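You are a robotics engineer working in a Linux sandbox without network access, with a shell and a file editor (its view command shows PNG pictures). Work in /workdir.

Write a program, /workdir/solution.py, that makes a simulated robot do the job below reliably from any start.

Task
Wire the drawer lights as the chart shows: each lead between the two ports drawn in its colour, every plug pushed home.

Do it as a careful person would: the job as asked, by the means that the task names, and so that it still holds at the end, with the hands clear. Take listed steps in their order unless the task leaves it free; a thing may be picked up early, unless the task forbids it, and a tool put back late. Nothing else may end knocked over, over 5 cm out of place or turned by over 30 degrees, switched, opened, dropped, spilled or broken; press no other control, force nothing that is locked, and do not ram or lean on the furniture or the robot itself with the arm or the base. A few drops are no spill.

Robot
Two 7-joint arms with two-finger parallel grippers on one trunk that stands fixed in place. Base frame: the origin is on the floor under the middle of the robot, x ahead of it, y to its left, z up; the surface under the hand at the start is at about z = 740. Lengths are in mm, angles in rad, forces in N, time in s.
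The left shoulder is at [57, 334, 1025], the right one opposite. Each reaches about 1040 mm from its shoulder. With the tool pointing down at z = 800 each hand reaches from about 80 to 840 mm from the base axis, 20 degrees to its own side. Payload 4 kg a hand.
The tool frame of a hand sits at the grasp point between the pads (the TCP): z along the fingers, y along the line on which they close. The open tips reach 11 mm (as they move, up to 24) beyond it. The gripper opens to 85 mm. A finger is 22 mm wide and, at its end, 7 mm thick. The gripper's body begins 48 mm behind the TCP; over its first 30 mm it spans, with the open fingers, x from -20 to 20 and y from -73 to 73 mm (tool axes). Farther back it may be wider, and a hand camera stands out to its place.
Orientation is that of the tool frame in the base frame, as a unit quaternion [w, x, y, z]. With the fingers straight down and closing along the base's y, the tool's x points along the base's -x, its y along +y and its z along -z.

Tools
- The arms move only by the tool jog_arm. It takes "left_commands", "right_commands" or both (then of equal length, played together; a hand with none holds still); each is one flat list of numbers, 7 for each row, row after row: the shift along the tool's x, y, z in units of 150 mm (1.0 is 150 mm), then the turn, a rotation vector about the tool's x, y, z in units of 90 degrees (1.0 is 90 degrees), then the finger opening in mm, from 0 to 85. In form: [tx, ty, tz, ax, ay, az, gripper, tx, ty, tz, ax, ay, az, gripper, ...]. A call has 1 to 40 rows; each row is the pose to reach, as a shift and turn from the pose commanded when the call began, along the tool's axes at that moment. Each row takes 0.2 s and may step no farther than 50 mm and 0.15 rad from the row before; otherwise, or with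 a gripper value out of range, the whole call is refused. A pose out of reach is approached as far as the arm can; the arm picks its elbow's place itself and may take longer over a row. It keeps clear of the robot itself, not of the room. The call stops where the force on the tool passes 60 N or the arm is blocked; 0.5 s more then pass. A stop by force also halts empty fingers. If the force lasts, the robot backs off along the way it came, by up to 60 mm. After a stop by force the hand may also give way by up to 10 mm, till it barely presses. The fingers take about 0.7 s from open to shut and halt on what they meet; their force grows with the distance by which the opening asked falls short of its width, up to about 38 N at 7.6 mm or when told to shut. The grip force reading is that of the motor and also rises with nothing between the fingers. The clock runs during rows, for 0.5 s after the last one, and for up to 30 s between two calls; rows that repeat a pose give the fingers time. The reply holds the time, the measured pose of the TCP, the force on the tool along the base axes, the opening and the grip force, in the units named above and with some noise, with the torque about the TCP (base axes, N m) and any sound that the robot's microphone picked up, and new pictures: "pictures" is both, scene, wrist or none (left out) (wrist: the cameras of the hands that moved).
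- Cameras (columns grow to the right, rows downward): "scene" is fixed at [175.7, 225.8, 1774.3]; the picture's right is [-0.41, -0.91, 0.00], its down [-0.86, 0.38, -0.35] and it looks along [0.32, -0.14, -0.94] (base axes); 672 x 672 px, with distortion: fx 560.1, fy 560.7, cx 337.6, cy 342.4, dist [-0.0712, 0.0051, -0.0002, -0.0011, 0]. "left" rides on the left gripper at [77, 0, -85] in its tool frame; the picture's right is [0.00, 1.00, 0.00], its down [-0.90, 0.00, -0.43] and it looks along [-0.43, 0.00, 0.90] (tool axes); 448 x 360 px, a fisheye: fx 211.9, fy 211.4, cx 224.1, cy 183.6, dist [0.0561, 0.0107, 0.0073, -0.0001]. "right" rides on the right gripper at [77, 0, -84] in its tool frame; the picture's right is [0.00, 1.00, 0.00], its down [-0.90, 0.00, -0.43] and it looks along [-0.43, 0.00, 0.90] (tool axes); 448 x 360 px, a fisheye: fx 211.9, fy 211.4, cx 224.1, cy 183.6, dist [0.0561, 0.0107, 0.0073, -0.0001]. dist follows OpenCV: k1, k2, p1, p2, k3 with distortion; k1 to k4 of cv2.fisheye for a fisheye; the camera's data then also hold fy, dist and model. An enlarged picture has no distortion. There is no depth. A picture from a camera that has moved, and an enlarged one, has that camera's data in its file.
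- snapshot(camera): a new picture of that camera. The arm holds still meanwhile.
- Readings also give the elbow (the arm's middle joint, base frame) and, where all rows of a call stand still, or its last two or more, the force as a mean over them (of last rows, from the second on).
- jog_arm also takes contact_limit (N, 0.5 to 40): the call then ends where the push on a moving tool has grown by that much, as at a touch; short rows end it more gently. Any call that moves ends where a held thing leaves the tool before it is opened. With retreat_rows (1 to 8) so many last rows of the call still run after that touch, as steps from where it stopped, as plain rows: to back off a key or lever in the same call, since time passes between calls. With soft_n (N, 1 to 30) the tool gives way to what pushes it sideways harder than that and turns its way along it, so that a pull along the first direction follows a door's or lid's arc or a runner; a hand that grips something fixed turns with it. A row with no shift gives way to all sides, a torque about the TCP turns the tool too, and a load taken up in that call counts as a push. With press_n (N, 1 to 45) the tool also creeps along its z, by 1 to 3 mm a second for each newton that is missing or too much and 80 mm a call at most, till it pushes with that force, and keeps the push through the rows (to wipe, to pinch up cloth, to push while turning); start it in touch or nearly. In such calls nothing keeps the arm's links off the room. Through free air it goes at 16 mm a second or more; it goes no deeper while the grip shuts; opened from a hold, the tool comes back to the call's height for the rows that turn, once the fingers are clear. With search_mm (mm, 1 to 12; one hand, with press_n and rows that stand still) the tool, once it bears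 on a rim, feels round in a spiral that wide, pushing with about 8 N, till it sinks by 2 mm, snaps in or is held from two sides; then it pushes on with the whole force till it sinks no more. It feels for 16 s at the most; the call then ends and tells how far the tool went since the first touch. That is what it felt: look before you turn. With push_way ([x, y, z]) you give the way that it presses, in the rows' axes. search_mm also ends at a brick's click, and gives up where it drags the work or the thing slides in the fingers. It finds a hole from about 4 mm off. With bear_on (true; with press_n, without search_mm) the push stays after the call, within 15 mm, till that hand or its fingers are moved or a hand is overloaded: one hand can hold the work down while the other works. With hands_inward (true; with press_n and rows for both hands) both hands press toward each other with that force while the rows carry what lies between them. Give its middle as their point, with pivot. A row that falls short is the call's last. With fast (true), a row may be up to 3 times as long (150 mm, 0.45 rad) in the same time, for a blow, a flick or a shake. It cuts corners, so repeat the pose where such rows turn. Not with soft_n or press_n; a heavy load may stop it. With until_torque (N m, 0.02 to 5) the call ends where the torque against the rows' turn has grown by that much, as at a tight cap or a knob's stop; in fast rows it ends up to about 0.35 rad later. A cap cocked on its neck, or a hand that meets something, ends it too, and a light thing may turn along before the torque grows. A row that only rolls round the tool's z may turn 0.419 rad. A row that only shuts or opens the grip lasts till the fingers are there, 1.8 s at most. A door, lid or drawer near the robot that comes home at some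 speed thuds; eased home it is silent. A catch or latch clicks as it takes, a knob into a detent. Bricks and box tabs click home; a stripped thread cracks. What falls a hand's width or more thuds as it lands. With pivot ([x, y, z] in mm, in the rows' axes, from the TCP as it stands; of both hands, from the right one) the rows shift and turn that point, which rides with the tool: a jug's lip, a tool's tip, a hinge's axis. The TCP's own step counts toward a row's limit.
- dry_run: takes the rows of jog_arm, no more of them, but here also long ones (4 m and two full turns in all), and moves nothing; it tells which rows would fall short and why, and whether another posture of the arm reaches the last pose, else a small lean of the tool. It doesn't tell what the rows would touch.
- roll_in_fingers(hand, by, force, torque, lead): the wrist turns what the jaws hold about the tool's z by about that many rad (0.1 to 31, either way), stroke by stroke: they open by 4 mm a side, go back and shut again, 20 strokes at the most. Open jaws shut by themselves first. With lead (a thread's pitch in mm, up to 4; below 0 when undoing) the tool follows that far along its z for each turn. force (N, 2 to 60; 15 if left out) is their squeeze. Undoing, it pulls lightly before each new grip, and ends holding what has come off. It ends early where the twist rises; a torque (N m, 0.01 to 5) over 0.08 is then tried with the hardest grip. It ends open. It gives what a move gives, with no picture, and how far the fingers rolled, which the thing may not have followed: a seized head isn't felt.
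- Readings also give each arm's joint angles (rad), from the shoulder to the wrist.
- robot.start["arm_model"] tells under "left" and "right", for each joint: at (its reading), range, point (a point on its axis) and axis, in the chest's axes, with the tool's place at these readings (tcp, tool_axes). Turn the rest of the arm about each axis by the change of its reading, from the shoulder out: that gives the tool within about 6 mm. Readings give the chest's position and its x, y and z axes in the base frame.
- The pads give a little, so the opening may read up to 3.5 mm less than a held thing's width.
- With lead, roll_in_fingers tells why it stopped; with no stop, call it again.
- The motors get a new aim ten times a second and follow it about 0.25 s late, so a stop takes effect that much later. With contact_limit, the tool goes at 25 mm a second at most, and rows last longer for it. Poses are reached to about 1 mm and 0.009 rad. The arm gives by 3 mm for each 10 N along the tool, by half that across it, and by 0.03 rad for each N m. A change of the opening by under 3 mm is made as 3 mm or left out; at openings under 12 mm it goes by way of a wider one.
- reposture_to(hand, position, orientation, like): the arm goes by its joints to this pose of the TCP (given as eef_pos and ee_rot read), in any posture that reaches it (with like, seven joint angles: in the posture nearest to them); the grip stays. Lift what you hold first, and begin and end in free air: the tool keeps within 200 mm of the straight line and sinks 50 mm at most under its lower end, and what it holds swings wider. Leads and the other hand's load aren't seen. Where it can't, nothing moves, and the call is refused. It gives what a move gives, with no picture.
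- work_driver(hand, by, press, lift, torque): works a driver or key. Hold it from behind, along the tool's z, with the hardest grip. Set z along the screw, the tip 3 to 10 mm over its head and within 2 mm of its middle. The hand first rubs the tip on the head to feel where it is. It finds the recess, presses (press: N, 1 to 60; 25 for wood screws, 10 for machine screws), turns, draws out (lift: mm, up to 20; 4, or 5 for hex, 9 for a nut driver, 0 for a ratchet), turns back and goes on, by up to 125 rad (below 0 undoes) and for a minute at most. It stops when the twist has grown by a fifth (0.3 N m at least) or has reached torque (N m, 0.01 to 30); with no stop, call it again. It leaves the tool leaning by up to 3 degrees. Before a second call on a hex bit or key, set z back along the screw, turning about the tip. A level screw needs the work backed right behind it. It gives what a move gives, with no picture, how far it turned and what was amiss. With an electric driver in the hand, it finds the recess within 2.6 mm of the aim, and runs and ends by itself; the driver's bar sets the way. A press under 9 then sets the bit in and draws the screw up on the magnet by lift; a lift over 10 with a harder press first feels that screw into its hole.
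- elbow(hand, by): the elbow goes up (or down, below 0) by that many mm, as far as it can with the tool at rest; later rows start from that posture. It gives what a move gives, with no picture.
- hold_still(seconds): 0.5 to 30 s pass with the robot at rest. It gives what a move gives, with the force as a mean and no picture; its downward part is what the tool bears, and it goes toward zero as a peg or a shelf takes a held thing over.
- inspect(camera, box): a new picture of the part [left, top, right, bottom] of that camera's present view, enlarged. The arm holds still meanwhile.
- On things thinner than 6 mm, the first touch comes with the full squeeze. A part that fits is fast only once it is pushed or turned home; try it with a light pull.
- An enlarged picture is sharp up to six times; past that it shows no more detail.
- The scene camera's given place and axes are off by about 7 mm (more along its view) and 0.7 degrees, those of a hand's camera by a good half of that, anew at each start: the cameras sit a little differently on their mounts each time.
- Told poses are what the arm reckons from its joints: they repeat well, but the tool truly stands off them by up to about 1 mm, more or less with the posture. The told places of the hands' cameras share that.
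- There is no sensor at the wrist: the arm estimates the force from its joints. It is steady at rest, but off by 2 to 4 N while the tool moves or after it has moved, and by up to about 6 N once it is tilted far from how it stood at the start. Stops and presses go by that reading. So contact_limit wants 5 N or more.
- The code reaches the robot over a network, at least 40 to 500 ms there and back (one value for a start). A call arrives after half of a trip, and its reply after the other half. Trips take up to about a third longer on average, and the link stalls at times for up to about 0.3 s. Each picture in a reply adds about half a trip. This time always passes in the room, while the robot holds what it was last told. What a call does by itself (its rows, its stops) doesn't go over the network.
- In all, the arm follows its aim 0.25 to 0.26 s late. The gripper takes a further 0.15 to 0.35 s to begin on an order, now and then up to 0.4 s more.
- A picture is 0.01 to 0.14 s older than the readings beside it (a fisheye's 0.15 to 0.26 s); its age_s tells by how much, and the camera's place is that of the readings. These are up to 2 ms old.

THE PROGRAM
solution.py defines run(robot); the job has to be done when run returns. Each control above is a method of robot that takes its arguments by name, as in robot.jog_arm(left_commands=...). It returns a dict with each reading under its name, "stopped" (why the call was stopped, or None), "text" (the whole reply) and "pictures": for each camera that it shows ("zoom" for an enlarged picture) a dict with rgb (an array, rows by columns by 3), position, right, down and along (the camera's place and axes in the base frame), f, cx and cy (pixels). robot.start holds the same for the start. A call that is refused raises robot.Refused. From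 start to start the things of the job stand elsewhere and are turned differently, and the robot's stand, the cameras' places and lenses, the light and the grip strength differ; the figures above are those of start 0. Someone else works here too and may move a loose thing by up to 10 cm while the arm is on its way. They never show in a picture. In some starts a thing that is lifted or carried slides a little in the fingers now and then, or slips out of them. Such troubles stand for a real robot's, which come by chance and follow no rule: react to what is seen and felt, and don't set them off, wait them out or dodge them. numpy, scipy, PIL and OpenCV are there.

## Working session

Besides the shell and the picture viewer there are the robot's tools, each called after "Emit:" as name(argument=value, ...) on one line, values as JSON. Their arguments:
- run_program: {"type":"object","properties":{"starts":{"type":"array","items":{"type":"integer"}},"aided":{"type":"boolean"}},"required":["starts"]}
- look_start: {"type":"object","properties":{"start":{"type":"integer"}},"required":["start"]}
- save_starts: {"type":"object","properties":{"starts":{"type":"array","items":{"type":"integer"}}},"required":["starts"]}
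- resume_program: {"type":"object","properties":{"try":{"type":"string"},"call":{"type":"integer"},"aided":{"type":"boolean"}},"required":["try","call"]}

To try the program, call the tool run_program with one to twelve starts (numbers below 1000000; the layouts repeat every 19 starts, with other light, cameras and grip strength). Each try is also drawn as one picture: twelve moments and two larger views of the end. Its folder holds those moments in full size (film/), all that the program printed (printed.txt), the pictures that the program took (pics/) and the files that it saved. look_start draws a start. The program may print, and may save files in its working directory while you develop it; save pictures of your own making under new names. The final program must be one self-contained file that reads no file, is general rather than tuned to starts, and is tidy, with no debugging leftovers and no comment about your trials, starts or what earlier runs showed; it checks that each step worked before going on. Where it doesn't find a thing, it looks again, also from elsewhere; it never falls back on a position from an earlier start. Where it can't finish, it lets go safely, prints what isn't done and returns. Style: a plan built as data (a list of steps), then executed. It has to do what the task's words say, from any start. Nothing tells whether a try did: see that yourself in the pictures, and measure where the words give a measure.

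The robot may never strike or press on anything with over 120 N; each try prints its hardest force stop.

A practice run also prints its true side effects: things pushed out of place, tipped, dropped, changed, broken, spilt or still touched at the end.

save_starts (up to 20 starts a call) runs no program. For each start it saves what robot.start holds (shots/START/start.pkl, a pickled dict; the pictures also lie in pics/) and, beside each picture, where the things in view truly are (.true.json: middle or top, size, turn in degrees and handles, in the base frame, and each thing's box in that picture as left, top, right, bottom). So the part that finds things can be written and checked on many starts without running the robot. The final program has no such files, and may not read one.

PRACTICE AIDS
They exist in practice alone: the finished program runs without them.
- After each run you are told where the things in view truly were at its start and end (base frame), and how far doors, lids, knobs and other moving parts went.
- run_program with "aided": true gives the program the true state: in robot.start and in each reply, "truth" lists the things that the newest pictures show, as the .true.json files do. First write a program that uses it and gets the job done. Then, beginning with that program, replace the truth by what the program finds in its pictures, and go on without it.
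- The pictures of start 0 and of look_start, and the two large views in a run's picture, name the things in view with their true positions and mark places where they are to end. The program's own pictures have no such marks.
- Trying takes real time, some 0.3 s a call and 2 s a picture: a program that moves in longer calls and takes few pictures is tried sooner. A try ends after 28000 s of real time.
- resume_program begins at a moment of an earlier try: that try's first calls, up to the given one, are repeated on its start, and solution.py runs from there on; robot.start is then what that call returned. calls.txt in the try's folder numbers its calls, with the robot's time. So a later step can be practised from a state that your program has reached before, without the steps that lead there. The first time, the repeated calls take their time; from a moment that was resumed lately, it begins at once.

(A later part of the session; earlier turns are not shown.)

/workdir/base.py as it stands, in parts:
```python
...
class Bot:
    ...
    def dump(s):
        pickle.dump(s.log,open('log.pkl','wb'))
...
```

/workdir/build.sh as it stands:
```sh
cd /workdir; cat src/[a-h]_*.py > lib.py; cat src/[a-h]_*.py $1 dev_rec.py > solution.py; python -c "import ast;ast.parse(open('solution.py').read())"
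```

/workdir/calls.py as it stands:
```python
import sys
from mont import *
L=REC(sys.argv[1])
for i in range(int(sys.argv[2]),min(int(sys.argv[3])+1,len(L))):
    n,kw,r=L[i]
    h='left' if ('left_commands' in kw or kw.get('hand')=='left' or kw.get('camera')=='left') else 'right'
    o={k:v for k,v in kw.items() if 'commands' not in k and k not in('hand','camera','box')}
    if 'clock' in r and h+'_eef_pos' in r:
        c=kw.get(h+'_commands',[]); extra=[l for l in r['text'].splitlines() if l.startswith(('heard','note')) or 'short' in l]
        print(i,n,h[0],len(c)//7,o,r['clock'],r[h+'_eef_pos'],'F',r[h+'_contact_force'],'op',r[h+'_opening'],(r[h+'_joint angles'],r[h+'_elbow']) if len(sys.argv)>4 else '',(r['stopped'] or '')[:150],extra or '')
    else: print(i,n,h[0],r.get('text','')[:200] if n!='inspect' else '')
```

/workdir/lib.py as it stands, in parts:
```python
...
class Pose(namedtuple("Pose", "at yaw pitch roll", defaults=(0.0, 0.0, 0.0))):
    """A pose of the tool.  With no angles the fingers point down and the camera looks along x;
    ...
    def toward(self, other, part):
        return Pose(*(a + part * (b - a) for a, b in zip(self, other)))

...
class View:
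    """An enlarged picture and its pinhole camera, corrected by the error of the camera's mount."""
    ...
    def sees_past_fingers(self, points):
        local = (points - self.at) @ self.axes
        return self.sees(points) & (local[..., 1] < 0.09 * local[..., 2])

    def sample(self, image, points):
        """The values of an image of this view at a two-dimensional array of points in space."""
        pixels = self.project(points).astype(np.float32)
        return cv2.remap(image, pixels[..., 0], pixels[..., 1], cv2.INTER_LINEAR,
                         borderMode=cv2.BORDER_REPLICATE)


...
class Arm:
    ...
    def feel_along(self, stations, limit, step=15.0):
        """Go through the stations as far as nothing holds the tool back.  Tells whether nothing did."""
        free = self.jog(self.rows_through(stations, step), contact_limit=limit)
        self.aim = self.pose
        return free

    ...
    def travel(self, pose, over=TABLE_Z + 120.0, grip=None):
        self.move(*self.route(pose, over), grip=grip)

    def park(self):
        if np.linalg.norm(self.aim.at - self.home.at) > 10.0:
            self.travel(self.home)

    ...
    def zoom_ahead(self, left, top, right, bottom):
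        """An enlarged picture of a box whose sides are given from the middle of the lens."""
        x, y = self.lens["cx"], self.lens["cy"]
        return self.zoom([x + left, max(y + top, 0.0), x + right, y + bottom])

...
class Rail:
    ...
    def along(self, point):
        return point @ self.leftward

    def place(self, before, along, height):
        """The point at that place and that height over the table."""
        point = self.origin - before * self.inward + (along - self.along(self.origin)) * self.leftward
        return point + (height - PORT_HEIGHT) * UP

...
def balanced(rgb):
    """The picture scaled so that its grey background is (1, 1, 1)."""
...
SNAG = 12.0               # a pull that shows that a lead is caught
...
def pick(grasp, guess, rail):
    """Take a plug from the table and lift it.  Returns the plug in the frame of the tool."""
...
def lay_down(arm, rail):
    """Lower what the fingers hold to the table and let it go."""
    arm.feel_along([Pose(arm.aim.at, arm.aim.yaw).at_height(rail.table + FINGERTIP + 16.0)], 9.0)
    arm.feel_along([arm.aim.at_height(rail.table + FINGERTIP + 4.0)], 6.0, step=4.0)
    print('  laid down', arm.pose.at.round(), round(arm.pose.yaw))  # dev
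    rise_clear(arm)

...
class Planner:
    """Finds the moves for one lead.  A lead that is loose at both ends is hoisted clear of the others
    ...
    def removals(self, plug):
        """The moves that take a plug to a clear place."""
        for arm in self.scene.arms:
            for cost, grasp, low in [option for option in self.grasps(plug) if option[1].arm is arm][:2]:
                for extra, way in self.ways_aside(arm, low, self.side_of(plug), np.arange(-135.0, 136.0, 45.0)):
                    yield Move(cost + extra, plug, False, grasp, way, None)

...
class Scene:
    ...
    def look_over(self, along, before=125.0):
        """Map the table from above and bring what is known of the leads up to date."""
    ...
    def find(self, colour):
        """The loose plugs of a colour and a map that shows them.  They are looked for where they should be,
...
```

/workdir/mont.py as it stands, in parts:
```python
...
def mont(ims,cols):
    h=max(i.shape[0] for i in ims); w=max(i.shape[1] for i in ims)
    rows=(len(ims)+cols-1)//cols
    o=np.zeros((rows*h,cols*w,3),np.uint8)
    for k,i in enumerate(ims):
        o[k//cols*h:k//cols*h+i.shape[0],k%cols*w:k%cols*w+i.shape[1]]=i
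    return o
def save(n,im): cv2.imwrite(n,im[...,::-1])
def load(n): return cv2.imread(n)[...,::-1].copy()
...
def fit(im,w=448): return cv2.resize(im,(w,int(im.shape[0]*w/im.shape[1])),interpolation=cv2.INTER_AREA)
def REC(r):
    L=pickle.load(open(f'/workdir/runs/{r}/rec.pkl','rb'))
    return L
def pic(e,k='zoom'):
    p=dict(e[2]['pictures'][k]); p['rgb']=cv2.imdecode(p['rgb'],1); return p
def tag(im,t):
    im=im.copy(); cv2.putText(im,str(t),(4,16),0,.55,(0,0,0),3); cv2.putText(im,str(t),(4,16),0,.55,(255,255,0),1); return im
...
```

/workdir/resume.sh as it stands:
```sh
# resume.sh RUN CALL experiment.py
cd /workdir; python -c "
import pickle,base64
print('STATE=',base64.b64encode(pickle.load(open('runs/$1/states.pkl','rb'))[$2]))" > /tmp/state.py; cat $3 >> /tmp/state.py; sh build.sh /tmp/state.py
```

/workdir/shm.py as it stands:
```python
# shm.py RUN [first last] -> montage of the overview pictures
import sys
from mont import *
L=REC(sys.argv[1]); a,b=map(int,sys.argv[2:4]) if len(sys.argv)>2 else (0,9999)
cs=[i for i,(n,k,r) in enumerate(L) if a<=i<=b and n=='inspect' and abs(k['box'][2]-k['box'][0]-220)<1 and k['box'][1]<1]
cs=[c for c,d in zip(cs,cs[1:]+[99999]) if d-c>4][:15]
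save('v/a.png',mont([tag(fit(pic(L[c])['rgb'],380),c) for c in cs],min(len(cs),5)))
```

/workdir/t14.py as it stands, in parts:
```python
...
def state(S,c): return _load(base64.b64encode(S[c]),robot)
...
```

View /workdir/v/a.png

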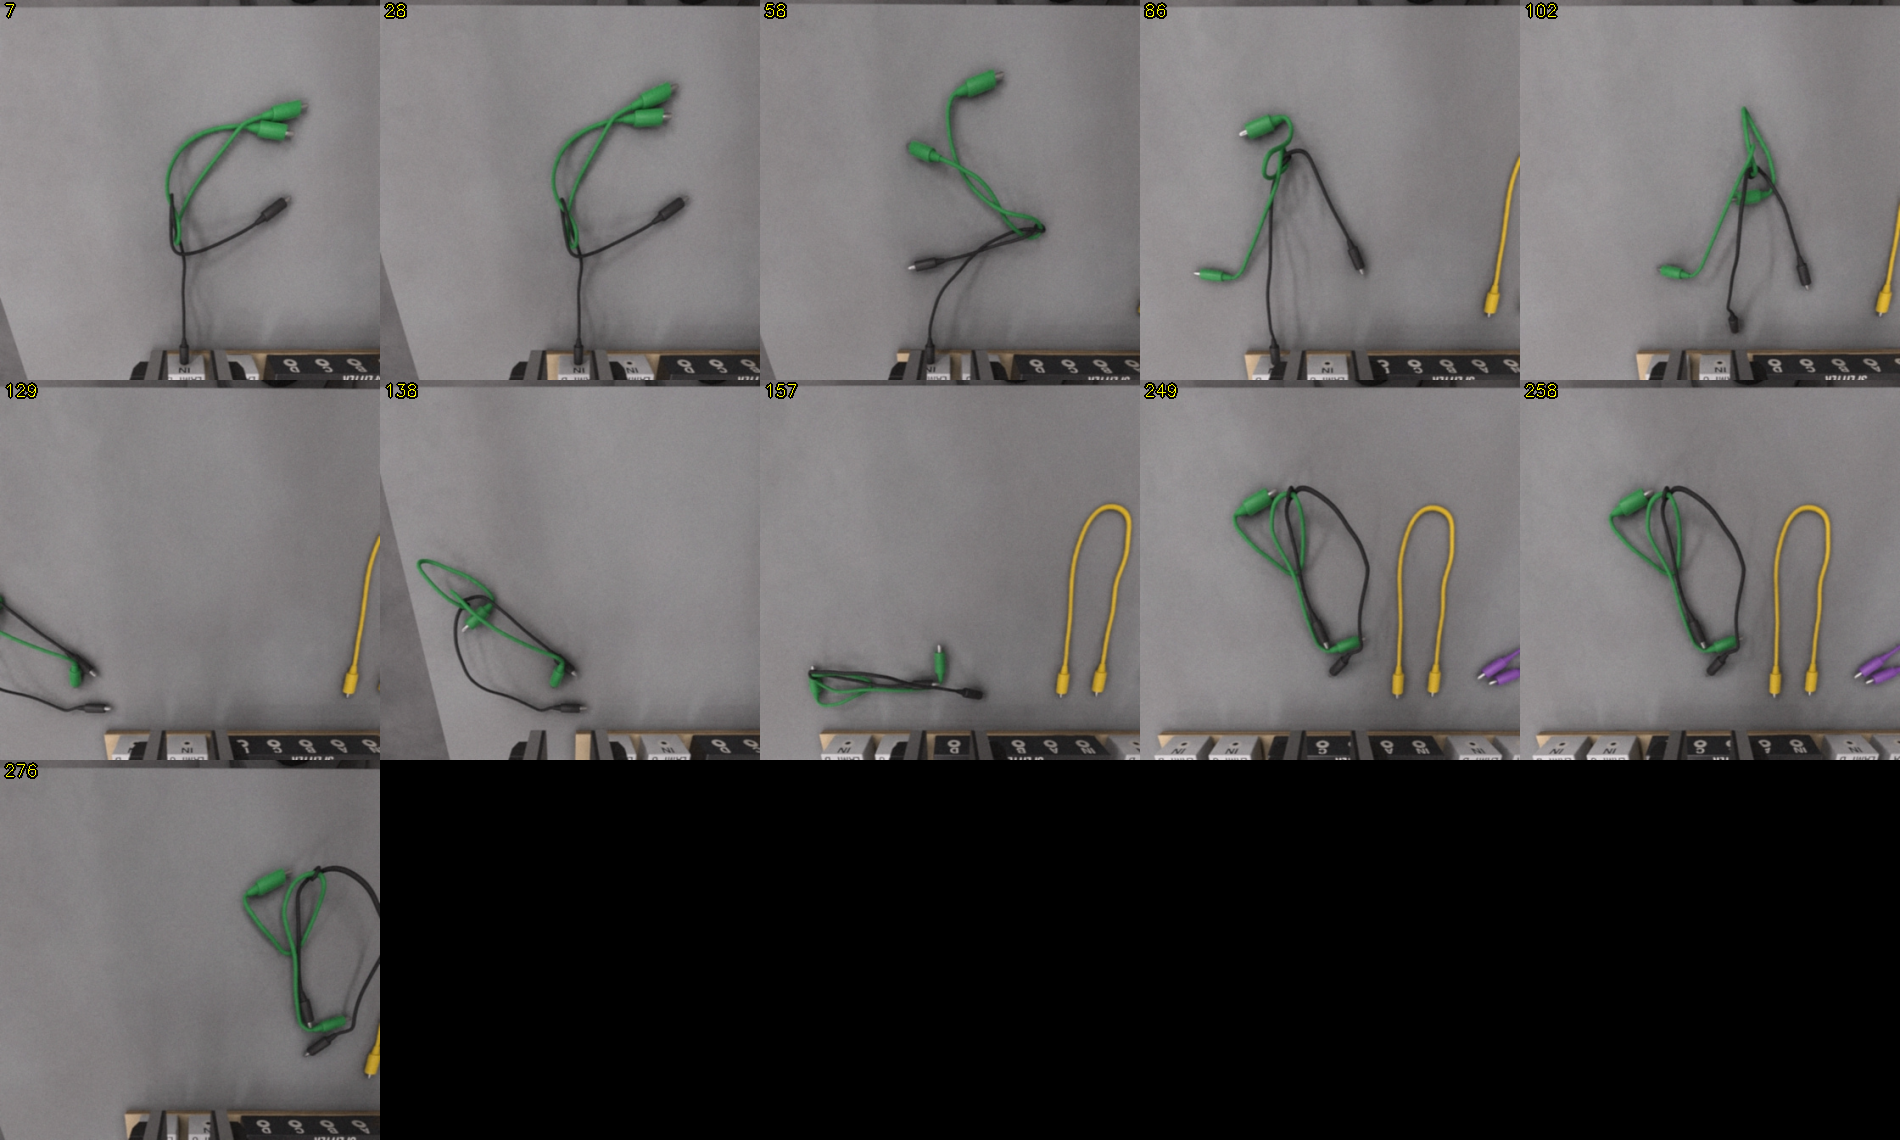

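```bash
cd /workdir; cat > t16.py <<'E'
from t14 import *
from mont import *
def mosaic(d):
    S=pickle.load(open(d+'/states.pkl','rb')); L=REC(d[5:]); txt=open(d+'/dev.txt').read()
    a=int(re.search(r'\[(\d+)\] STEP finding the leads',txt).group(1)); b=int(re.search(r'\[(\d+)\] loose',txt).group(1))
    sc=state(S,b); rail=sc.rail; mid=rail.along(rail.origin)
    B,A=np.mgrid[10:300:0.55,mid+520:mid-520:-0.55]
    P=rail.place(0,0,2.0)-B[...,None]*rail.inward+A[...,None]*rail.leftward
    best=np.full(B.shape,1e9); out=np.zeros(B.shape+(3,),np.uint8)
    for i in range(a+1,b+1):
        if L[i][0]!='inspect': continue
        v=View(pic(L[i]),getattr(sc,L[i][1]['camera']).mount); dist=abs(A-rail.along(v.at))+1e6*~v.sees_past_fingers(P)
        m=dist<best; out[m]=np.clip(v.sample(balanced(v.rgb),P)*140,0,255)[m]; best=np.minimum(best,dist)
    return out[30:480]
if __name__=='__main__':
    ds=sorted(glob.glob('runs/02[12]_start*'),key=lambda d:int(d.split('start')[1])%19)
    ims=[tag(mosaic(d),f'{d[5:]} L{int(d.split("start")[1])%19}') for d in ds]
    save('v/a.png',mont([fit(i,950) for i in ims],2)); pickle.dump(dict(zip(ds,ims)),open('/tmp/mos.pkl','wb'))
E
python t16.py
```

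```text
(no output)
```

View /workdir/v/a.png

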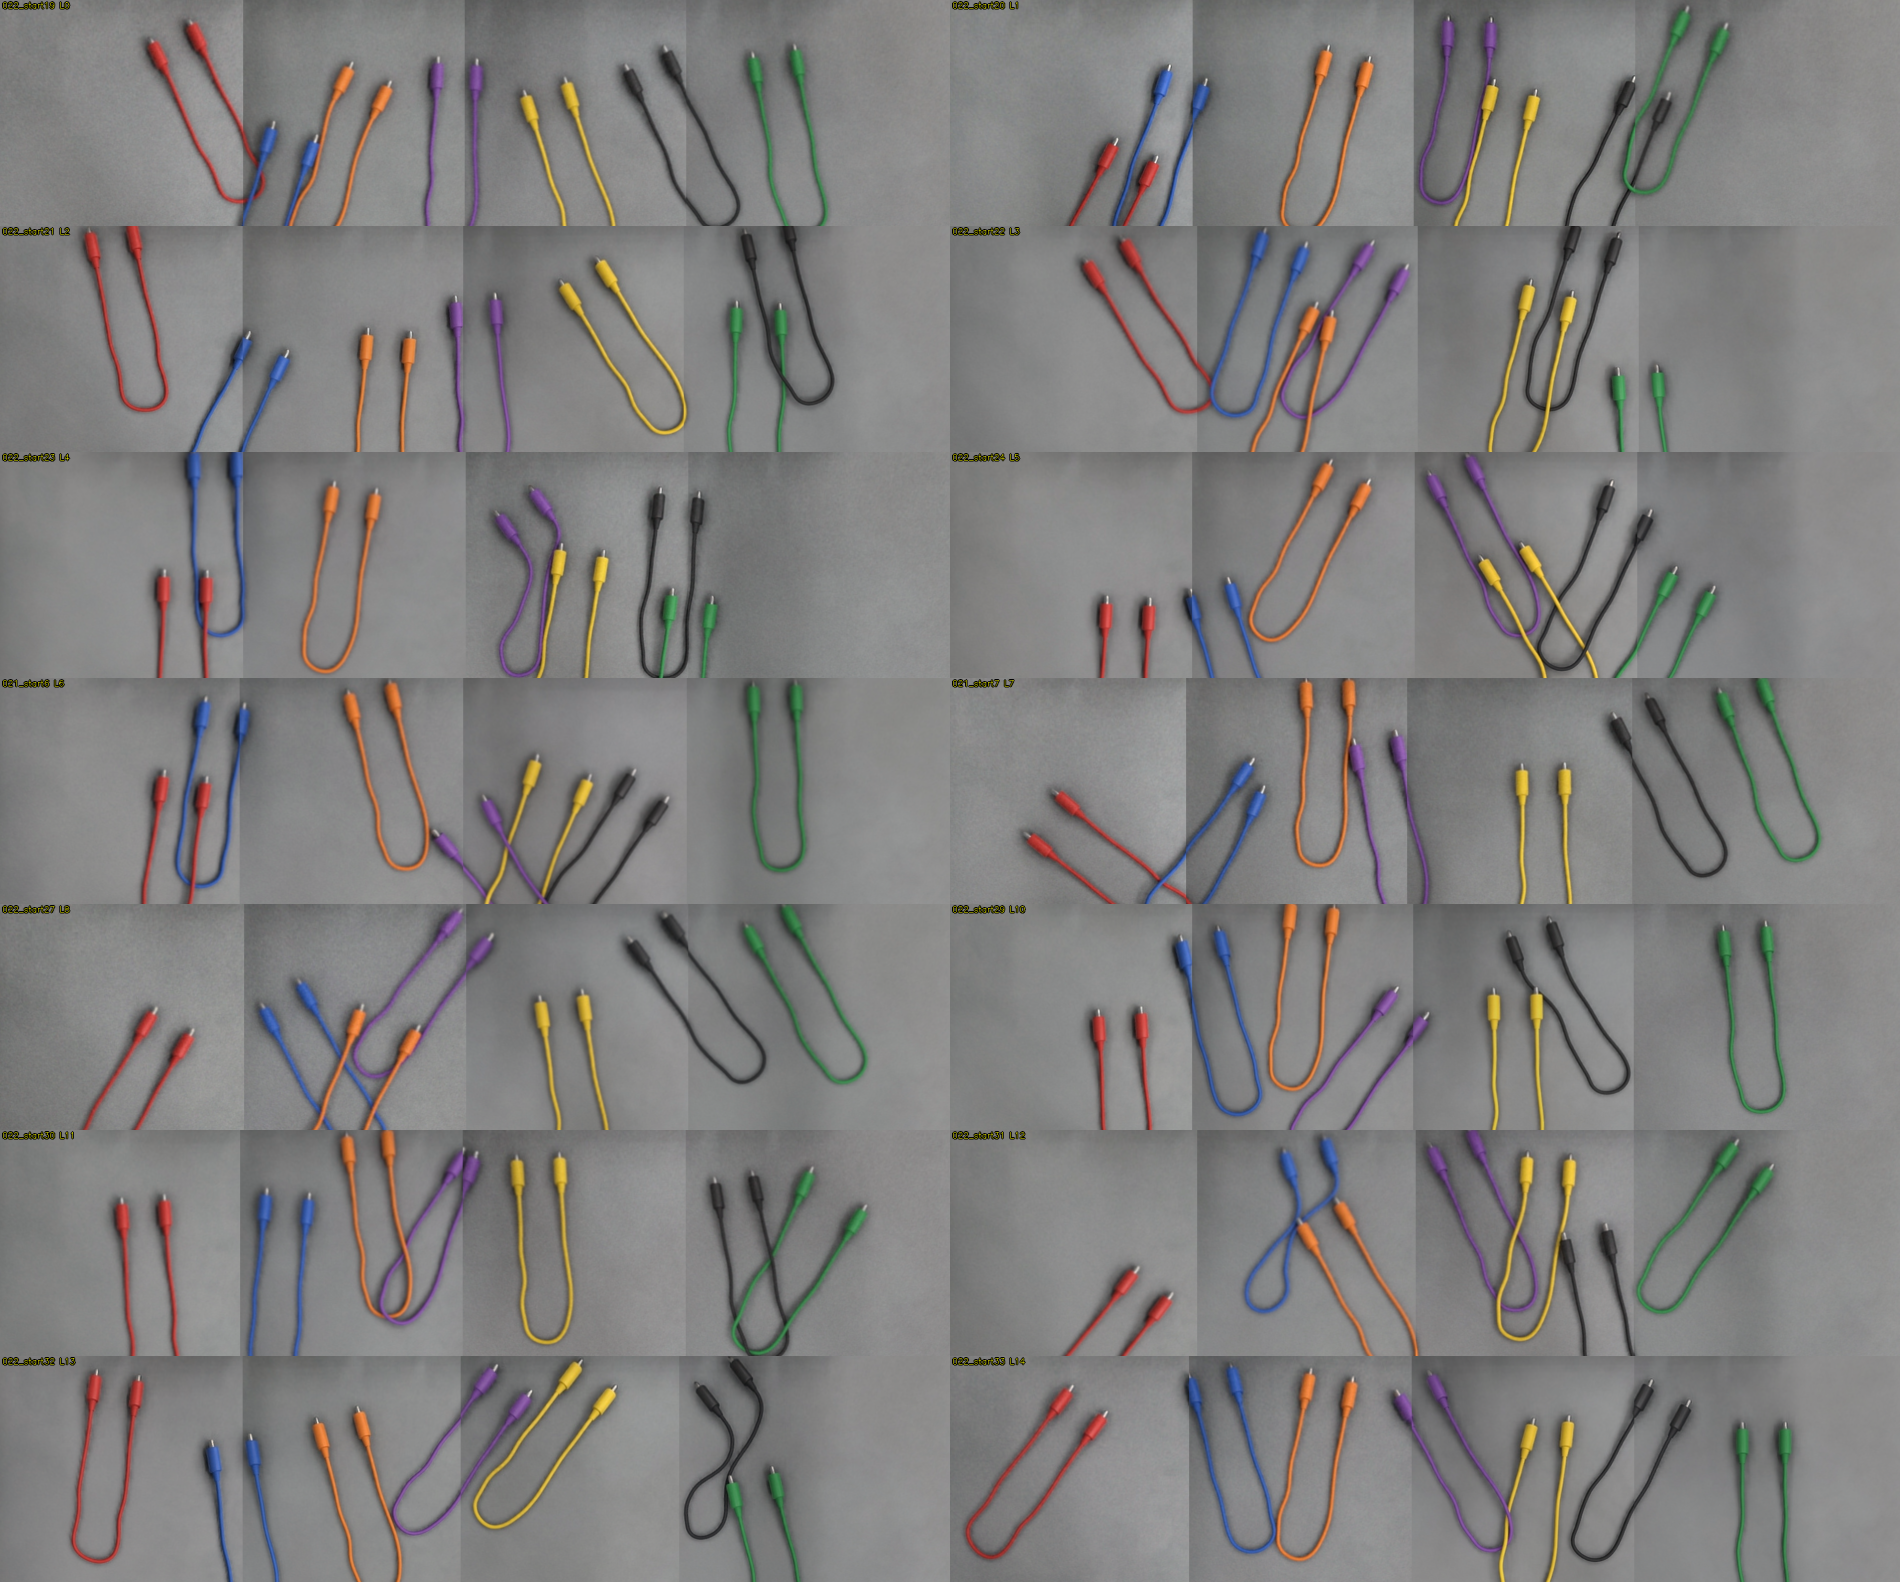

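```bash
cd /workdir; python shm.py 022_start30 715 1200; grep -E 'take|laid|: the' runs/022_start30/dev.txt | cut -c1-130 | awk '{c=substr($1,2)+0} c>=860'; python calls.py 022_start30 935 943 | cut -c1-260; grep -a -o 'heard: pop' runs/022_start30/rec.pkl | wc -l; python - <<'E'
from mont import *
L=REC('022_start30')
for i,(n,k,r) in enumerate(L):
    if 'pop' in r.get('text',''): print(i,'pop',r['right_eef_pos'],r['right_contact_force'])
E
```

```text
[861] the first green plug: the green plug could not be measured
[867]  take green  [ 506. -347.  746.] right [-10.   0.  24.] port 6 cost 11 clock 2028.6 [(503.0, -347.0, 1190.0, -10.0, 0.0, 0.0
[883] the second green plug: the right arm met something on its way to [654.  77. 870.]
[886]   laid down [ 506. -341.  768.] -10 meant [ 625. -362.  820.]
[895]  take green  [ 538. -423.  746.] right [170.   0.  24.] port 6 cost 25 clock 2091.9 [(541.0, -424.0, 1190.0, 170.0, -0.0, 0.
[911] the second green plug: the right arm met something on its way to [654.  77. 870.]
[914]   laid down [ 542. -420.  782.] 170 meant [ 625. -362.  820.]
[923]  take green  [ 548. -380.  746.] right [-160.    0.    0.] port 9 cost 19 clock 2172.9 [(550.0, -379.0, 1190.0, -160.0, -0.0
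[939] the second green plug: the right arm met something on its way to [654. -70. 870.]
[943]   laid down [ 627. -423.  769.] 0 meant [ 625. -422.  820.]
[952]  take green  [ 636. -439.  746.] right [20.  0.  0.] port 9 cost 6 clock 2258.9 [(575.0, -440.0, 1190.0, 20.0, 7.0, -4.0), (
[988]  take green  [529. 134. 746.] left [50.  0. -0.] port 6 cost 2 clock 2368.6 [(654.0, 85.0, 870.0, -0.0, 0.0, -0.0)]
[1061] port 12 from the left (black): the black plug has come out
[1090]  take black  [ 594. -223.  746.] right [100.   0.   0.] port 11 cost 1 clock 2544.1 [(654.0, -153.0, 870.0, -0.0, 0.0, 0.0)
935 jog_arm r 3 {} 2194.9 [549.2, -378.6, 768.7] F [0.8, 1.0, 0.8] op 12.9   
936 jog_arm r 12 {'contact_limit': 12.0} 2198.1 [549.8, -379.2, 820.0] F [1.2, -0.4, -0.2] op 12.9   
937 hold_still r 0 {'seconds': 0.7} 2199.7 [549.6, -379.1, 819.8] F [1.1, -0.5, -0.1] op 12.9   
938 inspect r 
939 jog_arm r 40 {'contact_limit': 12.0} 2211.6 [551.2, -378.8, 1072.3] F [1.2, 1.5, -2.6] op 12.9  stopped in row 19 (right hand): the force on the tool changed by as much as was asked; the commanded pose now lies on the row's line, as far along as  
940 jog_arm r 40 {'contact_limit': 12.0} 2226.7 [624.4, -422.0, 1071.7] F [0.3, 0.2, 2.3] op 12.9   
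941 jog_arm r 17 {'contact_limit': 12.0} 2237.6 [625.8, -422.8, 819.4] F [0.6, 1.1, 0.7] op 12.9   
942 jog_arm r 3 {'contact_limit': 9.0} 2239.9 [625.4, -422.9, 780.0] F [1.1, 0.5, 1.0] op 12.9   
943 jog_arm r 4 {'contact_limit': 6.0} 2241.5 [626.7, -423.0, 769.3] F [0.3, 1.3, 2.9] op 12.9   
1
911 pop [541.9, -422.0, 1117.8] [2.8, 4.0, -8.2]
```

View /workdir/v/a.png

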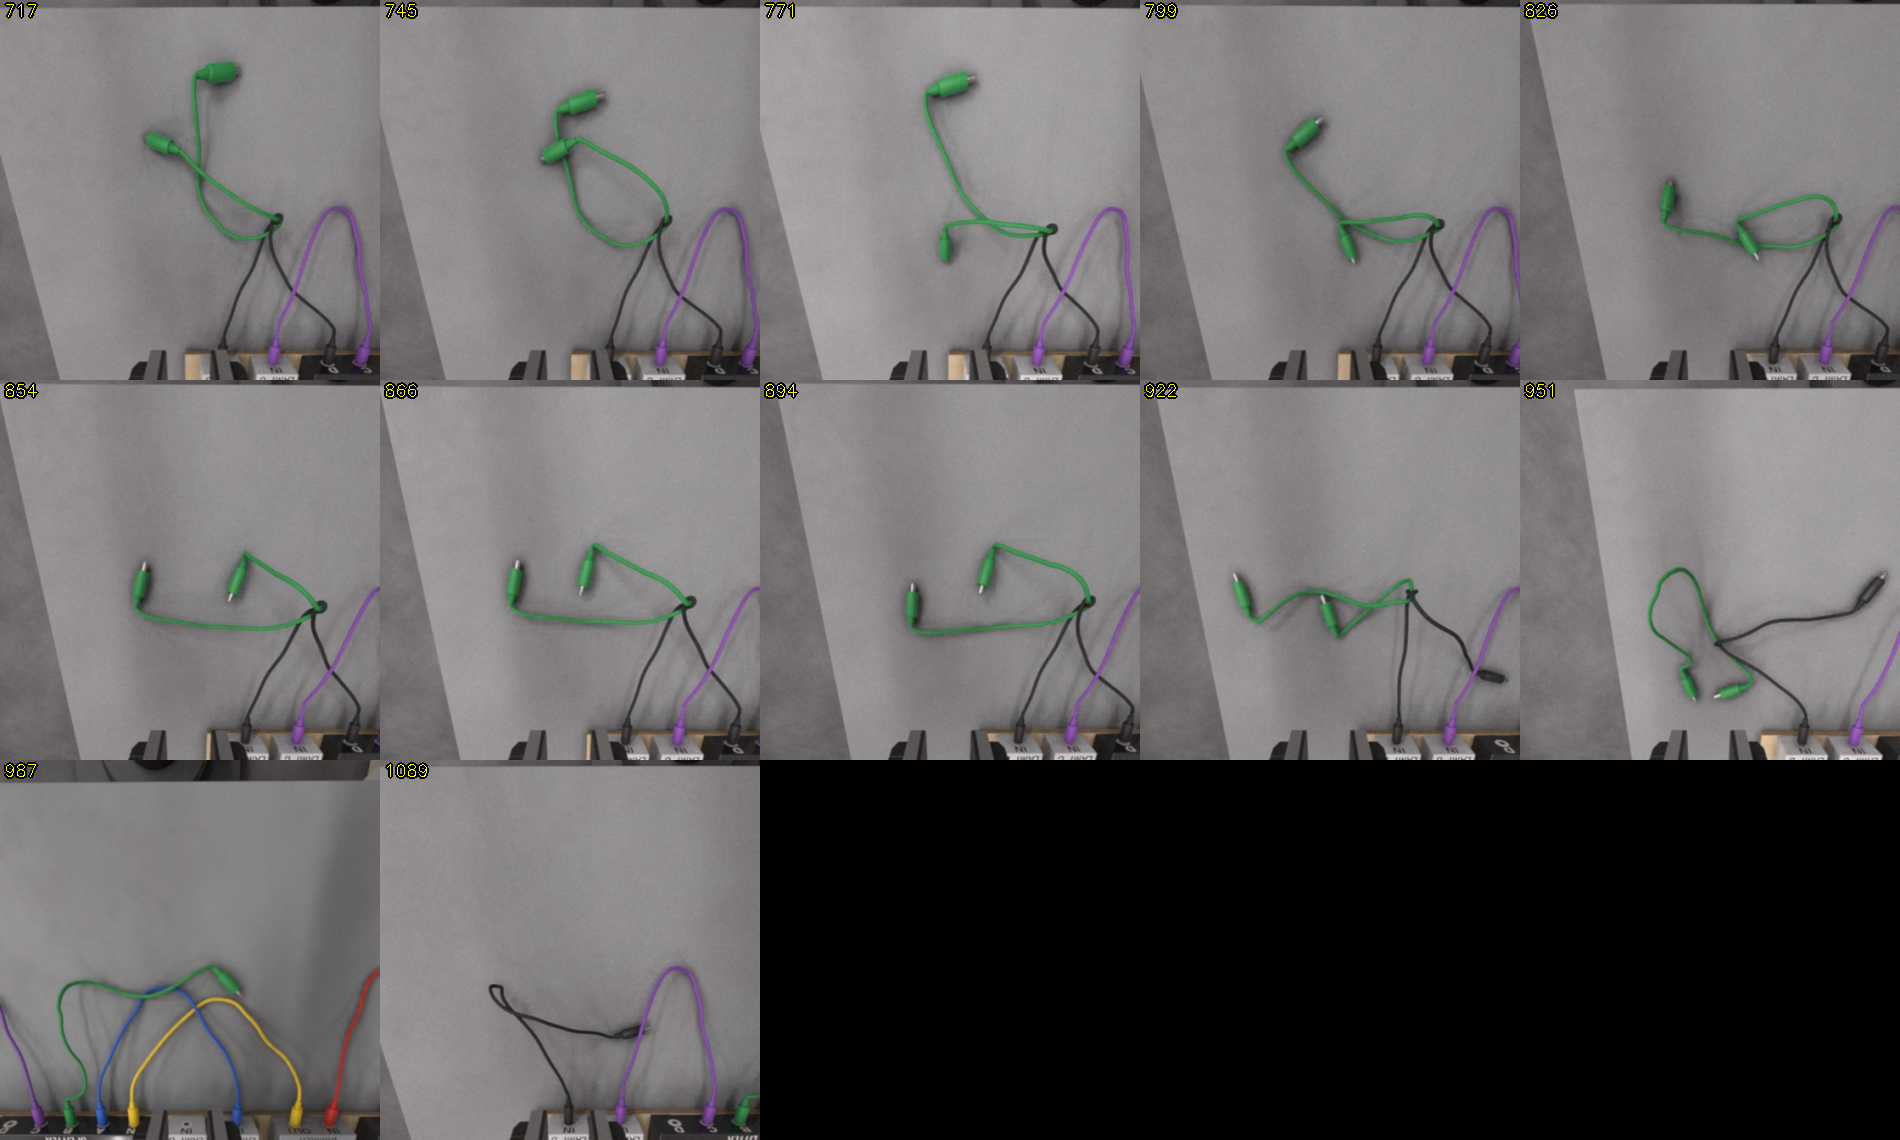

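```bash
cd /workdir; cat > e10.py <<'E'
def side_view(scene):
    return scene.left.zoom_ahead(-130,-130,130,130)
def experiment(scene):
    scene.snags=Counter(); scene.earlier=dict(scene.cables); rail=scene.rail
    plugs,flat=scene.find(COL)
    plug=(max if LEFT else min)(plugs,key=lambda p:p.at[1])
    move=min((m for m in Planner(scene,COL).removals(plug) if m.grasp.arm is scene.right),key=lambda m:m.cost)
    print(move.target,[(*p.at.round().tolist(),*np.round(p[1:]).tolist()) for p in move.way])
    scene.left.travel(Pose(np.array([520.,170.,960.]),-90.,55.))
    arm=scene.right; scene.in_hand=COL
    pick(move.grasp,plug,rail)
    start=arm.aim
    for part in (0.3,0.55,0.8,1.0):
        arm.feel_along([start.toward(move.way[1],part)],SNAG); side_view(scene)
    arm.feel_along(move.way[2:3],SNAG); side_view(scene)
    arm.feel_along(move.way[3:],SNAG); side_view(scene)
    lay_down(arm,rail)
    scene.left.park()
    scene.look_over(-300.0)
E
cat > sh2.py <<'E'
import sys
from mont import *
ims=[]
for r in sys.argv[1:]:
    L=REC(r); cs=[i for i,(n,k,x) in enumerate(L) if n=='inspect' and k['camera']=='left'][-6:]+[max(i for i,(n,k,x) in enumerate(L) if n=='inspect')]
    row=[tag(fit(pic(L[c])['rgb'][:,60:-60] if c!=cs[-1] else pic(L[c])['rgb'],270),f'{r[:3]} {c}') for c in cs]
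    ims+=row+[np.zeros((1,1,3),np.uint8)]*(7-len(row))
save('v/a.png',mont(ims,7))
E
(echo "COL='green';LEFT=True"; cat e10.py) > /tmp/e.py; sh resume.sh 022_start30 211 /tmp/e.py
```

```text
Traceback (most recent call last):
  File "<string>", line 3, in <module>
    print('STATE=',base64.b64encode(pickle.load(open('runs/022_start30/states.pkl','rb'))[211]))
                                    ~~~~~~~~~~~~~~~~~~~~~~~~~~~~~~~~~~~~~~~~~~~~~~~~~~~~~^^^^^
KeyError: 211
```

Emit:
resume_program(try="022_start30", call=211)

```text
start 30: the program crashed; ended at 434 s after 0 calls; force stops 0; side effects: none; picture: runs/025_start30/film.png
truly, at the start (base frame, mm): orange lead middle [550.0, 182.0, 744.0]; orange plug middle [653.0, 218.0, 746.0], turned -83.0 degrees; orange plug middle [660.0, 175.0, 746.0], turned -85.0 degrees; red lead middle [477.0, 434.0, 743.0]; red plug middle [582.0, 465.0, 746.0], turned -86.0 degrees; red plug middle [585.0, 419.0, 746.0], turned -86.0 degrees; yellow lead middle [522.0, 3.0, 743.0]; yellow plug middle [628.0, 31.0, 746.0], turned -87.0 degrees; yellow plug middle [630.0, -15.0, 746.0], turned -87.0 degrees; blue lead middle [483.0, 296.0, 743.0]; blue plug middle [591.0, 308.0, 746.0], turned -96.0 degrees; blue plug middle [586.0, 262.0, 746.0], turned -96.0 degrees; green lead middle [504.0, -256.0, 745.0]; green plug middle [616.0, -282.0, 746.0], turned -114.0 degrees; green plug middle [576.0, -337.0, 746.0], turned -122.0 degrees; purple lead middle [539.0, 136.0, 744.0]
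truly, at the end (base frame, mm): orange lead middle [588.0, 439.0, 756.0]; orange plug middle [692.0, 475.0, 774.0], turned -90.0 degrees; orange plug middle [692.0, 400.0, 774.0], turned -90.0 degrees; red lead middle [517.0, 541.0, 743.0]; red plug middle [616.0, 592.0, 747.0], turned -75.0 degrees; red plug middle [628.0, 536.0, 747.0], turned -79.0 degrees; yellow lead middle [522.0, 3.0, 743.0]; yellow plug middle [628.0, 31.0, 746.0], turned -87.0 degrees; yellow plug middle [630.0, -15.0, 746.0], turned -87.0 degrees; blue lead middle [483.0, 296.0, 743.0]; blue plug middle [591.0, 308.0, 746.0], turned -96.0 degrees; blue plug middle [586.0, 262.0, 747.0], turned -96.0 degrees; green lead middle [504.0, -256.0, 745.0]; green plug middle [616.0, -282.0, 746.0], turned -114.0 degrees; green plug middle [576.0, -337.0, 746.0], turned -122.0 degrees; purple lead middle [554.0, 199.0, 743.0]
Traceback (most recent call last):
  File "solution.py", line 1691, in run
    try: (experiment(_load(STATE,rec)) if 'STATE' in globals() else _run(rec))
                                                                    ~~~~^^^^^
  File "solution.py", line 1605, in run
    scene = Scene(robot)
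  File "solution.py", line 1670, in _init2
    def _init2(s,r): _init(s,r); _JOB[:]=[s]
                     ~~~~~^^^^^
  File "solution.py", line 1252, in __init__
    self.left, self.right = self.arms = [Arm(robot, "left"), Arm(robot, "right")]
                                         ~~~^^^^^^^^^^^^^^^
  File "solution.py", line 156, in __init__
    self.lens = robot.start["pictures"][name]
                ~~~~~~~~~~~~~~~~~~~~~~~^^^^^^
KeyError: 'left'
```

```bash
cd /workdir; (echo "COL='green';LEFT=True"; cat e10.py) > /tmp/e.py; sh resume.sh 022_start30 212 /tmp/e.py
```

```text
(no output)
```

Emit:
resume_program(try="022_start30", call=211)

```text
start 30: the program ran to its end; ended at 540 s after 45 calls; force stops 0; side effects: none; picture: runs/026_start30/film.png
truly, at the start (base frame, mm): orange lead middle [550.0, 182.0, 744.0]; orange plug middle [653.0, 218.0, 746.0], turned -83.0 degrees; orange plug middle [660.0, 175.0, 746.0], turned -85.0 degrees; red lead middle [477.0, 434.0, 743.0]; red plug middle [582.0, 465.0, 746.0], turned -86.0 degrees; red plug middle [585.0, 419.0, 746.0], turned -86.0 degrees; yellow lead middle [522.0, 3.0, 743.0]; yellow plug middle [628.0, 31.0, 746.0], turned -87.0 degrees; yellow plug middle [630.0, -15.0, 746.0], turned -87.0 degrees; blue lead middle [483.0, 296.0, 743.0]; blue plug middle [591.0, 308.0, 746.0], turned -96.0 degrees; blue plug middle [586.0, 262.0, 746.0], turned -96.0 degrees; green lead middle [504.0, -256.0, 745.0]; green plug middle [616.0, -282.0, 746.0], turned -114.0 degrees; green plug middle [576.0, -337.0, 746.0], turned -122.0 degrees; purple lead middle [539.0, 136.0, 744.0]
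truly, at the end (base frame, mm): orange lead middle [588.0, 439.0, 756.0]; orange plug middle [692.0, 475.0, 774.0], turned -90.0 degrees; orange plug middle [692.0, 400.0, 774.0], turned -90.0 degrees; red lead middle [517.0, 541.0, 743.0]; red plug middle [616.0, 592.0, 747.0], turned -75.0 degrees; red plug middle [628.0, 536.0, 747.0], turned -79.0 degrees; yellow lead middle [522.0, 3.0, 743.0]; yellow plug middle [628.0, 31.0, 746.0], turned -87.0 degrees; yellow plug middle [630.0, -15.0, 746.0], turned -87.0 degrees; blue lead middle [483.0, 296.0, 743.0]; blue plug middle [591.0, 308.0, 746.0], turned -96.0 degrees; blue plug middle [586.0, 262.0, 747.0], turned -96.0 degrees; green lead middle [536.0, -400.0, 747.0]; green plug middle [629.0, -360.0, 750.0], turned -94.0 degrees; green plug middle [646.0, -468.0, 747.0], turned -114.0 degrees; purple lead middle [554.0, 199.0, 743.0]
```

```bash
cd /workdir; (echo "COL='green';LEFT=False"; cat e10.py) > /tmp/e.py; sh resume.sh 022_start30 212 /tmp/e.py
```

```text
(no output)
```

Emit:
resume_program(try="022_start30", call=211)

```text
start 30: the program ran to its end; ended at 540 s after 44 calls; force stops 0; side effects: none; picture: runs/027_start30/film.png
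truly, at the start (base frame, mm): orange lead middle [550.0, 182.0, 744.0]; orange plug middle [653.0, 218.0, 746.0], turned -83.0 degrees; orange plug middle [660.0, 175.0, 746.0], turned -85.0 degrees; red lead middle [477.0, 434.0, 743.0]; red plug middle [582.0, 465.0, 746.0], turned -86.0 degrees; red plug middle [585.0, 419.0, 746.0], turned -86.0 degrees; yellow lead middle [522.0, 3.0, 743.0]; yellow plug middle [628.0, 31.0, 746.0], turned -87.0 degrees; yellow plug middle [630.0, -15.0, 746.0], turned -87.0 degrees; blue lead middle [483.0, 296.0, 743.0]; blue plug middle [591.0, 308.0, 746.0], turned -96.0 degrees; blue plug middle [586.0, 262.0, 746.0], turned -96.0 degrees; green lead middle [504.0, -256.0, 745.0]; green plug middle [616.0, -282.0, 746.0], turned -114.0 degrees; green plug middle [576.0, -337.0, 746.0], turned -122.0 degrees; purple lead middle [539.0, 136.0, 744.0]
truly, at the end (base frame, mm): orange lead middle [588.0, 439.0, 756.0]; orange plug middle [692.0, 475.0, 774.0], turned -90.0 degrees; orange plug middle [692.0, 400.0, 774.0], turned -90.0 degrees; red lead middle [517.0, 541.0, 743.0]; red plug middle [616.0, 592.0, 747.0], turned -75.0 degrees; red plug middle [628.0, 536.0, 747.0], turned -79.0 degrees; yellow lead middle [522.0, 3.0, 743.0]; yellow plug middle [628.0, 31.0, 746.0], turned -87.0 degrees; yellow plug middle [630.0, -15.0, 746.0], turned -87.0 degrees; blue lead middle [483.0, 296.0, 743.0]; blue plug middle [591.0, 308.0, 746.0], turned -96.0 degrees; blue plug middle [586.0, 262.0, 747.0], turned -96.0 degrees; green lead middle [518.0, -425.0, 744.0]; green plug middle [612.0, -377.0, 747.0], turned -77.0 degrees; green plug middle [629.0, -425.0, 748.0], turned -74.0 degrees; purple lead middle [554.0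, 199.0, 743.0]
```

```bash
cd /workdir; python sh2.py 026_start30 027_start30; cut -c1-200 runs/026_start30/dev.txt runs/027_start30/dev.txt
```

```text
[4]  find green -309 [(577.0, -337.0, -30, 1.34, 0.0, 0.0), (618.0, -282.0, -20, 1.32, 0.0, 0.0)]
[4] Plug(colour='green', at=array([ 617.63638313, -282.41132512,  746.30468271]), axis=array([ 0.93950179, -0.34254399,  0.        ])) [(615.0, -281.0, 870.0, -20.0, 0.0, 0.0), (575.0, -281.0, 1190.0,
[8]   first [ 616.  -282.2  746.3] -24.2 1.0 guess [ 618. -282.  746.] -20
[11]   plug [ 616.1 -282.3  746.4] -24.2 -0.1 1.0 [ 0. 16.] over table 0.1
[11]   grasp z 768.3 shift 0.0
[16]   opening 12.9 held [-2.7  0.3 21.8] [-1.    -0.003  0.004] [ 0.1 -0.3  0. ]
[19]   in hand [-2.2 -0.3 21.8] [-1.     0.001  0.004] tip [-23.8  -0.3  21.9] 1.0 12.9
[39]   laid down [ 624. -364.  768.] 0
[4]  find green -309 [(577.0, -337.0, -30, 1.34, 0.0, 0.0), (618.0, -282.0, -20, 1.32, 0.0, 0.0)]
[4] Plug(colour='green', at=array([ 576.60572582, -337.3884582 ,  746.30468271]), axis=array([ 0.86574651, -0.50048275,  0.        ])) [(574.0, -336.0, 870.0, -30.0, 0.0, 0.0), (574.0, -336.0, 1190.0,
[8]   first [ 576.4 -337.3  746.3] -31.7 1.0 guess [ 577. -337.  746.] -30
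[11]   plug [ 576.6 -337.6  745.9] -31.7 -0.0 1.0 [ 0. 24.] over table -0.4
[11]   grasp z 768.3 shift 0.0
[15]   opening 12.9 held [-3.3  0.4 22.1] [-1.    -0.002  0.001] [-0.4 -0.2  0.3]
[18]   in hand [-3.3 -0.2 22.1] [-1.    -0.001  0.001] tip [-24.9  -0.2  22.1] 1.0 12.9
[38]   laid down [ 626. -422.  768.] 0
```

View /workdir/v/a.png

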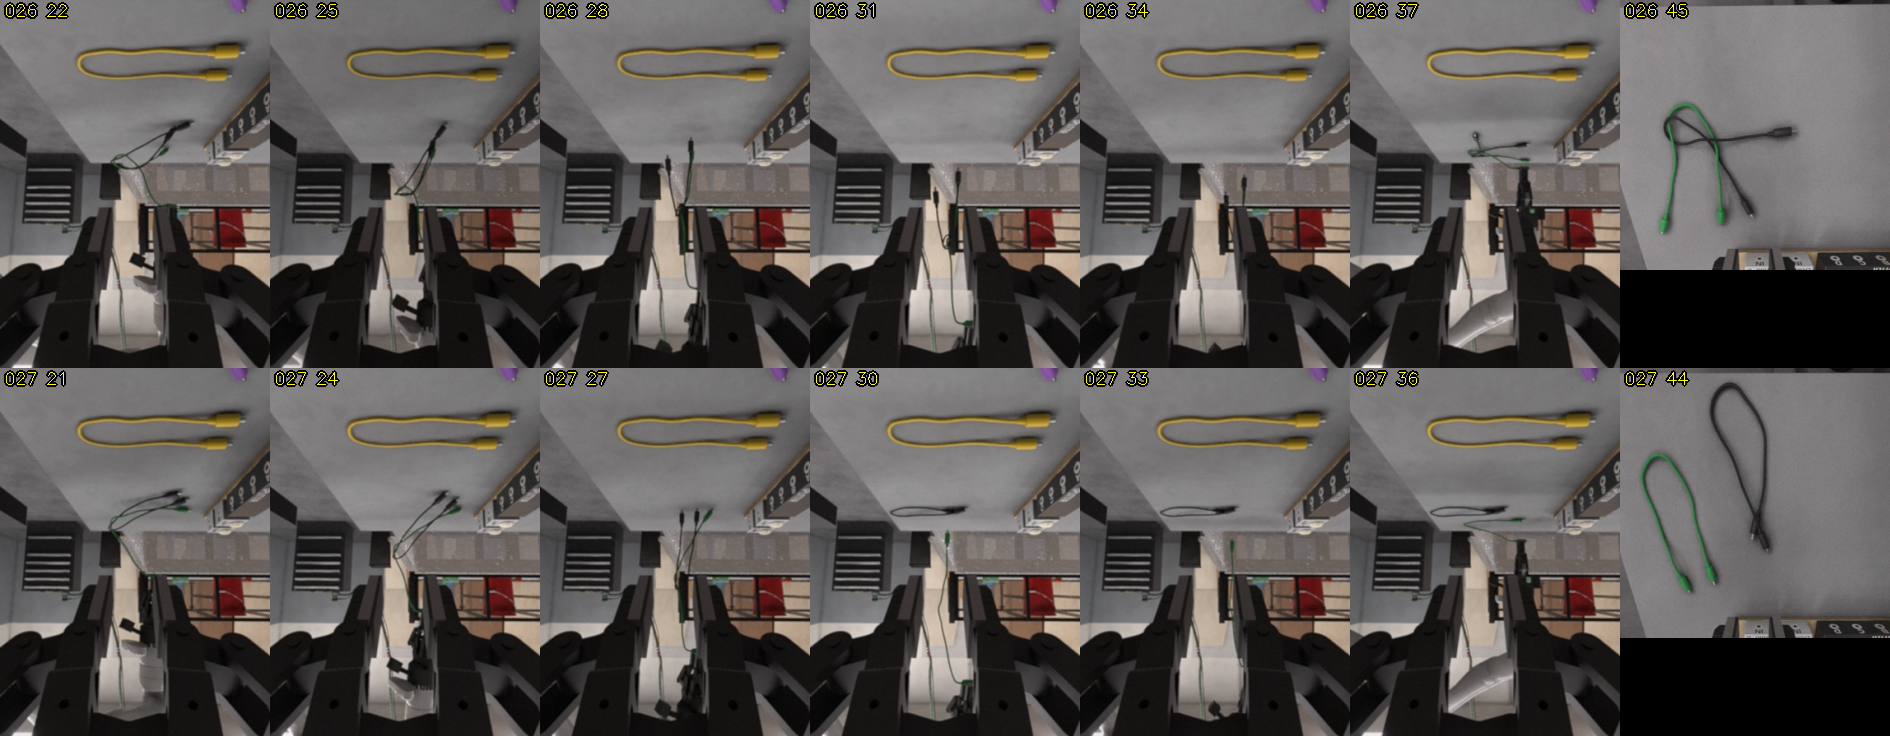

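```bash
cd /workdir; (echo "COL='green';LEFT=False"; cat e10.py) > /tmp/e.py; sh resume.sh 022_start30 239 /tmp/e.py
```

```text
(no output)
```

Emit:
resume_program(try="022_start30", call=239)

```text
start 30: the program ran to its end; ended at 640 s after 46 calls; force stops 0; side effects: none; picture: runs/028_start30/film.png
truly, at the start (base frame, mm): orange lead middle [550.0, 182.0, 744.0]; orange plug middle [653.0, 218.0, 746.0], turned -83.0 degrees; orange plug middle [660.0, 175.0, 746.0], turned -85.0 degrees; red lead middle [477.0, 434.0, 743.0]; red plug middle [582.0, 465.0, 746.0], turned -86.0 degrees; red plug middle [585.0, 419.0, 746.0], turned -86.0 degrees; yellow lead middle [522.0, 3.0, 743.0]; yellow plug middle [628.0, 31.0, 746.0], turned -87.0 degrees; yellow plug middle [630.0, -15.0, 746.0], turned -87.0 degrees; blue lead middle [483.0, 296.0, 743.0]; blue plug middle [591.0, 308.0, 746.0], turned -96.0 degrees; blue plug middle [586.0, 262.0, 746.0], turned -96.0 degrees; green lead middle [504.0, -256.0, 745.0]; green plug middle [616.0, -282.0, 746.0], turned -114.0 degrees; green plug middle [576.0, -337.0, 746.0], turned -122.0 degrees; purple lead middle [539.0, 136.0, 744.0]
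truly, at the end (base frame, mm): orange lead middle [588.0, 439.0, 756.0]; orange plug middle [692.0, 475.0, 774.0], turned -90.0 degrees; orange plug middle [692.0, 400.0, 774.0], turned -90.0 degrees; red lead middle [517.0, 541.0, 743.0]; red plug middle [616.0, 592.0, 747.0], turned -75.0 degrees; red plug middle [628.0, 536.0, 747.0], turned -79.0 degrees; yellow lead middle [522.0, 3.0, 743.0]; yellow plug middle [628.0, 31.0, 746.0], turned -87.0 degrees; yellow plug middle [630.0, -15.0, 746.0], turned -87.0 degrees; blue lead middle [483.0, 296.0, 743.0]; blue plug middle [591.0, 308.0, 746.0], turned -96.0 degrees; blue plug middle [586.0, 262.0, 747.0], turned -96.0 degrees; green lead middle [571.0, -147.0, 745.0]; green plug middle [470.0, -139.0, 749.0], turned 63.0 degrees; green plug middle [476.0, -80.0, 748.0], turned 72.0 degrees; purple lead middle [554.0, 199.0, 743.0]
```

```bash
cd /workdir; (echo "COL='black';LEFT=True"; cat e10.py) > /tmp/e.py; sh resume.sh 022_start30 239 /tmp/e.py
```

```text
(no output)
```

Emit:
resume_program(try="022_start30", call=239)

```text
start 30: the program ran to its end; ended at 628 s after 46 calls; force stops 0; side effects: none; picture: runs/029_start30/film.png
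truly, at the start (base frame, mm): orange lead middle [550.0, 182.0, 744.0]; orange plug middle [653.0, 218.0, 746.0], turned -83.0 degrees; orange plug middle [660.0, 175.0, 746.0], turned -85.0 degrees; red lead middle [477.0, 434.0, 743.0]; red plug middle [582.0, 465.0, 746.0], turned -86.0 degrees; red plug middle [585.0, 419.0, 746.0], turned -86.0 degrees; yellow lead middle [522.0, 3.0, 743.0]; yellow plug middle [628.0, 31.0, 746.0], turned -87.0 degrees; yellow plug middle [630.0, -15.0, 746.0], turned -87.0 degrees; blue lead middle [483.0, 296.0, 743.0]; blue plug middle [591.0, 308.0, 746.0], turned -96.0 degrees; blue plug middle [586.0, 262.0, 746.0], turned -96.0 degrees; green lead middle [504.0, -256.0, 745.0]; green plug middle [616.0, -282.0, 746.0], turned -114.0 degrees; green plug middle [576.0, -337.0, 746.0], turned -122.0 degrees; purple lead middle [539.0, 136.0, 744.0]
truly, at the end (base frame, mm): orange lead middle [588.0, 439.0, 756.0]; orange plug middle [692.0, 475.0, 774.0], turned -90.0 degrees; orange plug middle [692.0, 400.0, 774.0], turned -90.0 degrees; red lead middle [517.0, 541.0, 743.0]; red plug middle [616.0, 592.0, 747.0], turned -75.0 degrees; red plug middle [628.0, 536.0, 747.0], turned -79.0 degrees; yellow lead middle [522.0, 3.0, 743.0]; yellow plug middle [628.0, 31.0, 746.0], turned -87.0 degrees; yellow plug middle [630.0, -15.0, 746.0], turned -87.0 degrees; blue lead middle [483.0, 296.0, 743.0]; blue plug middle [591.0, 308.0, 746.0], turned -96.0 degrees; blue plug middle [586.0, 262.0, 747.0], turned -96.0 degrees; green lead middle [402.0, -287.0, 745.0]; green plug middle [502.0, -293.0, 750.0], turned -111.0 degrees; green plug middle [503.0, -347.0, 747.0], turned -112.0 degrees; purple lead middle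 [554.0, 199.0, 743.0]
```

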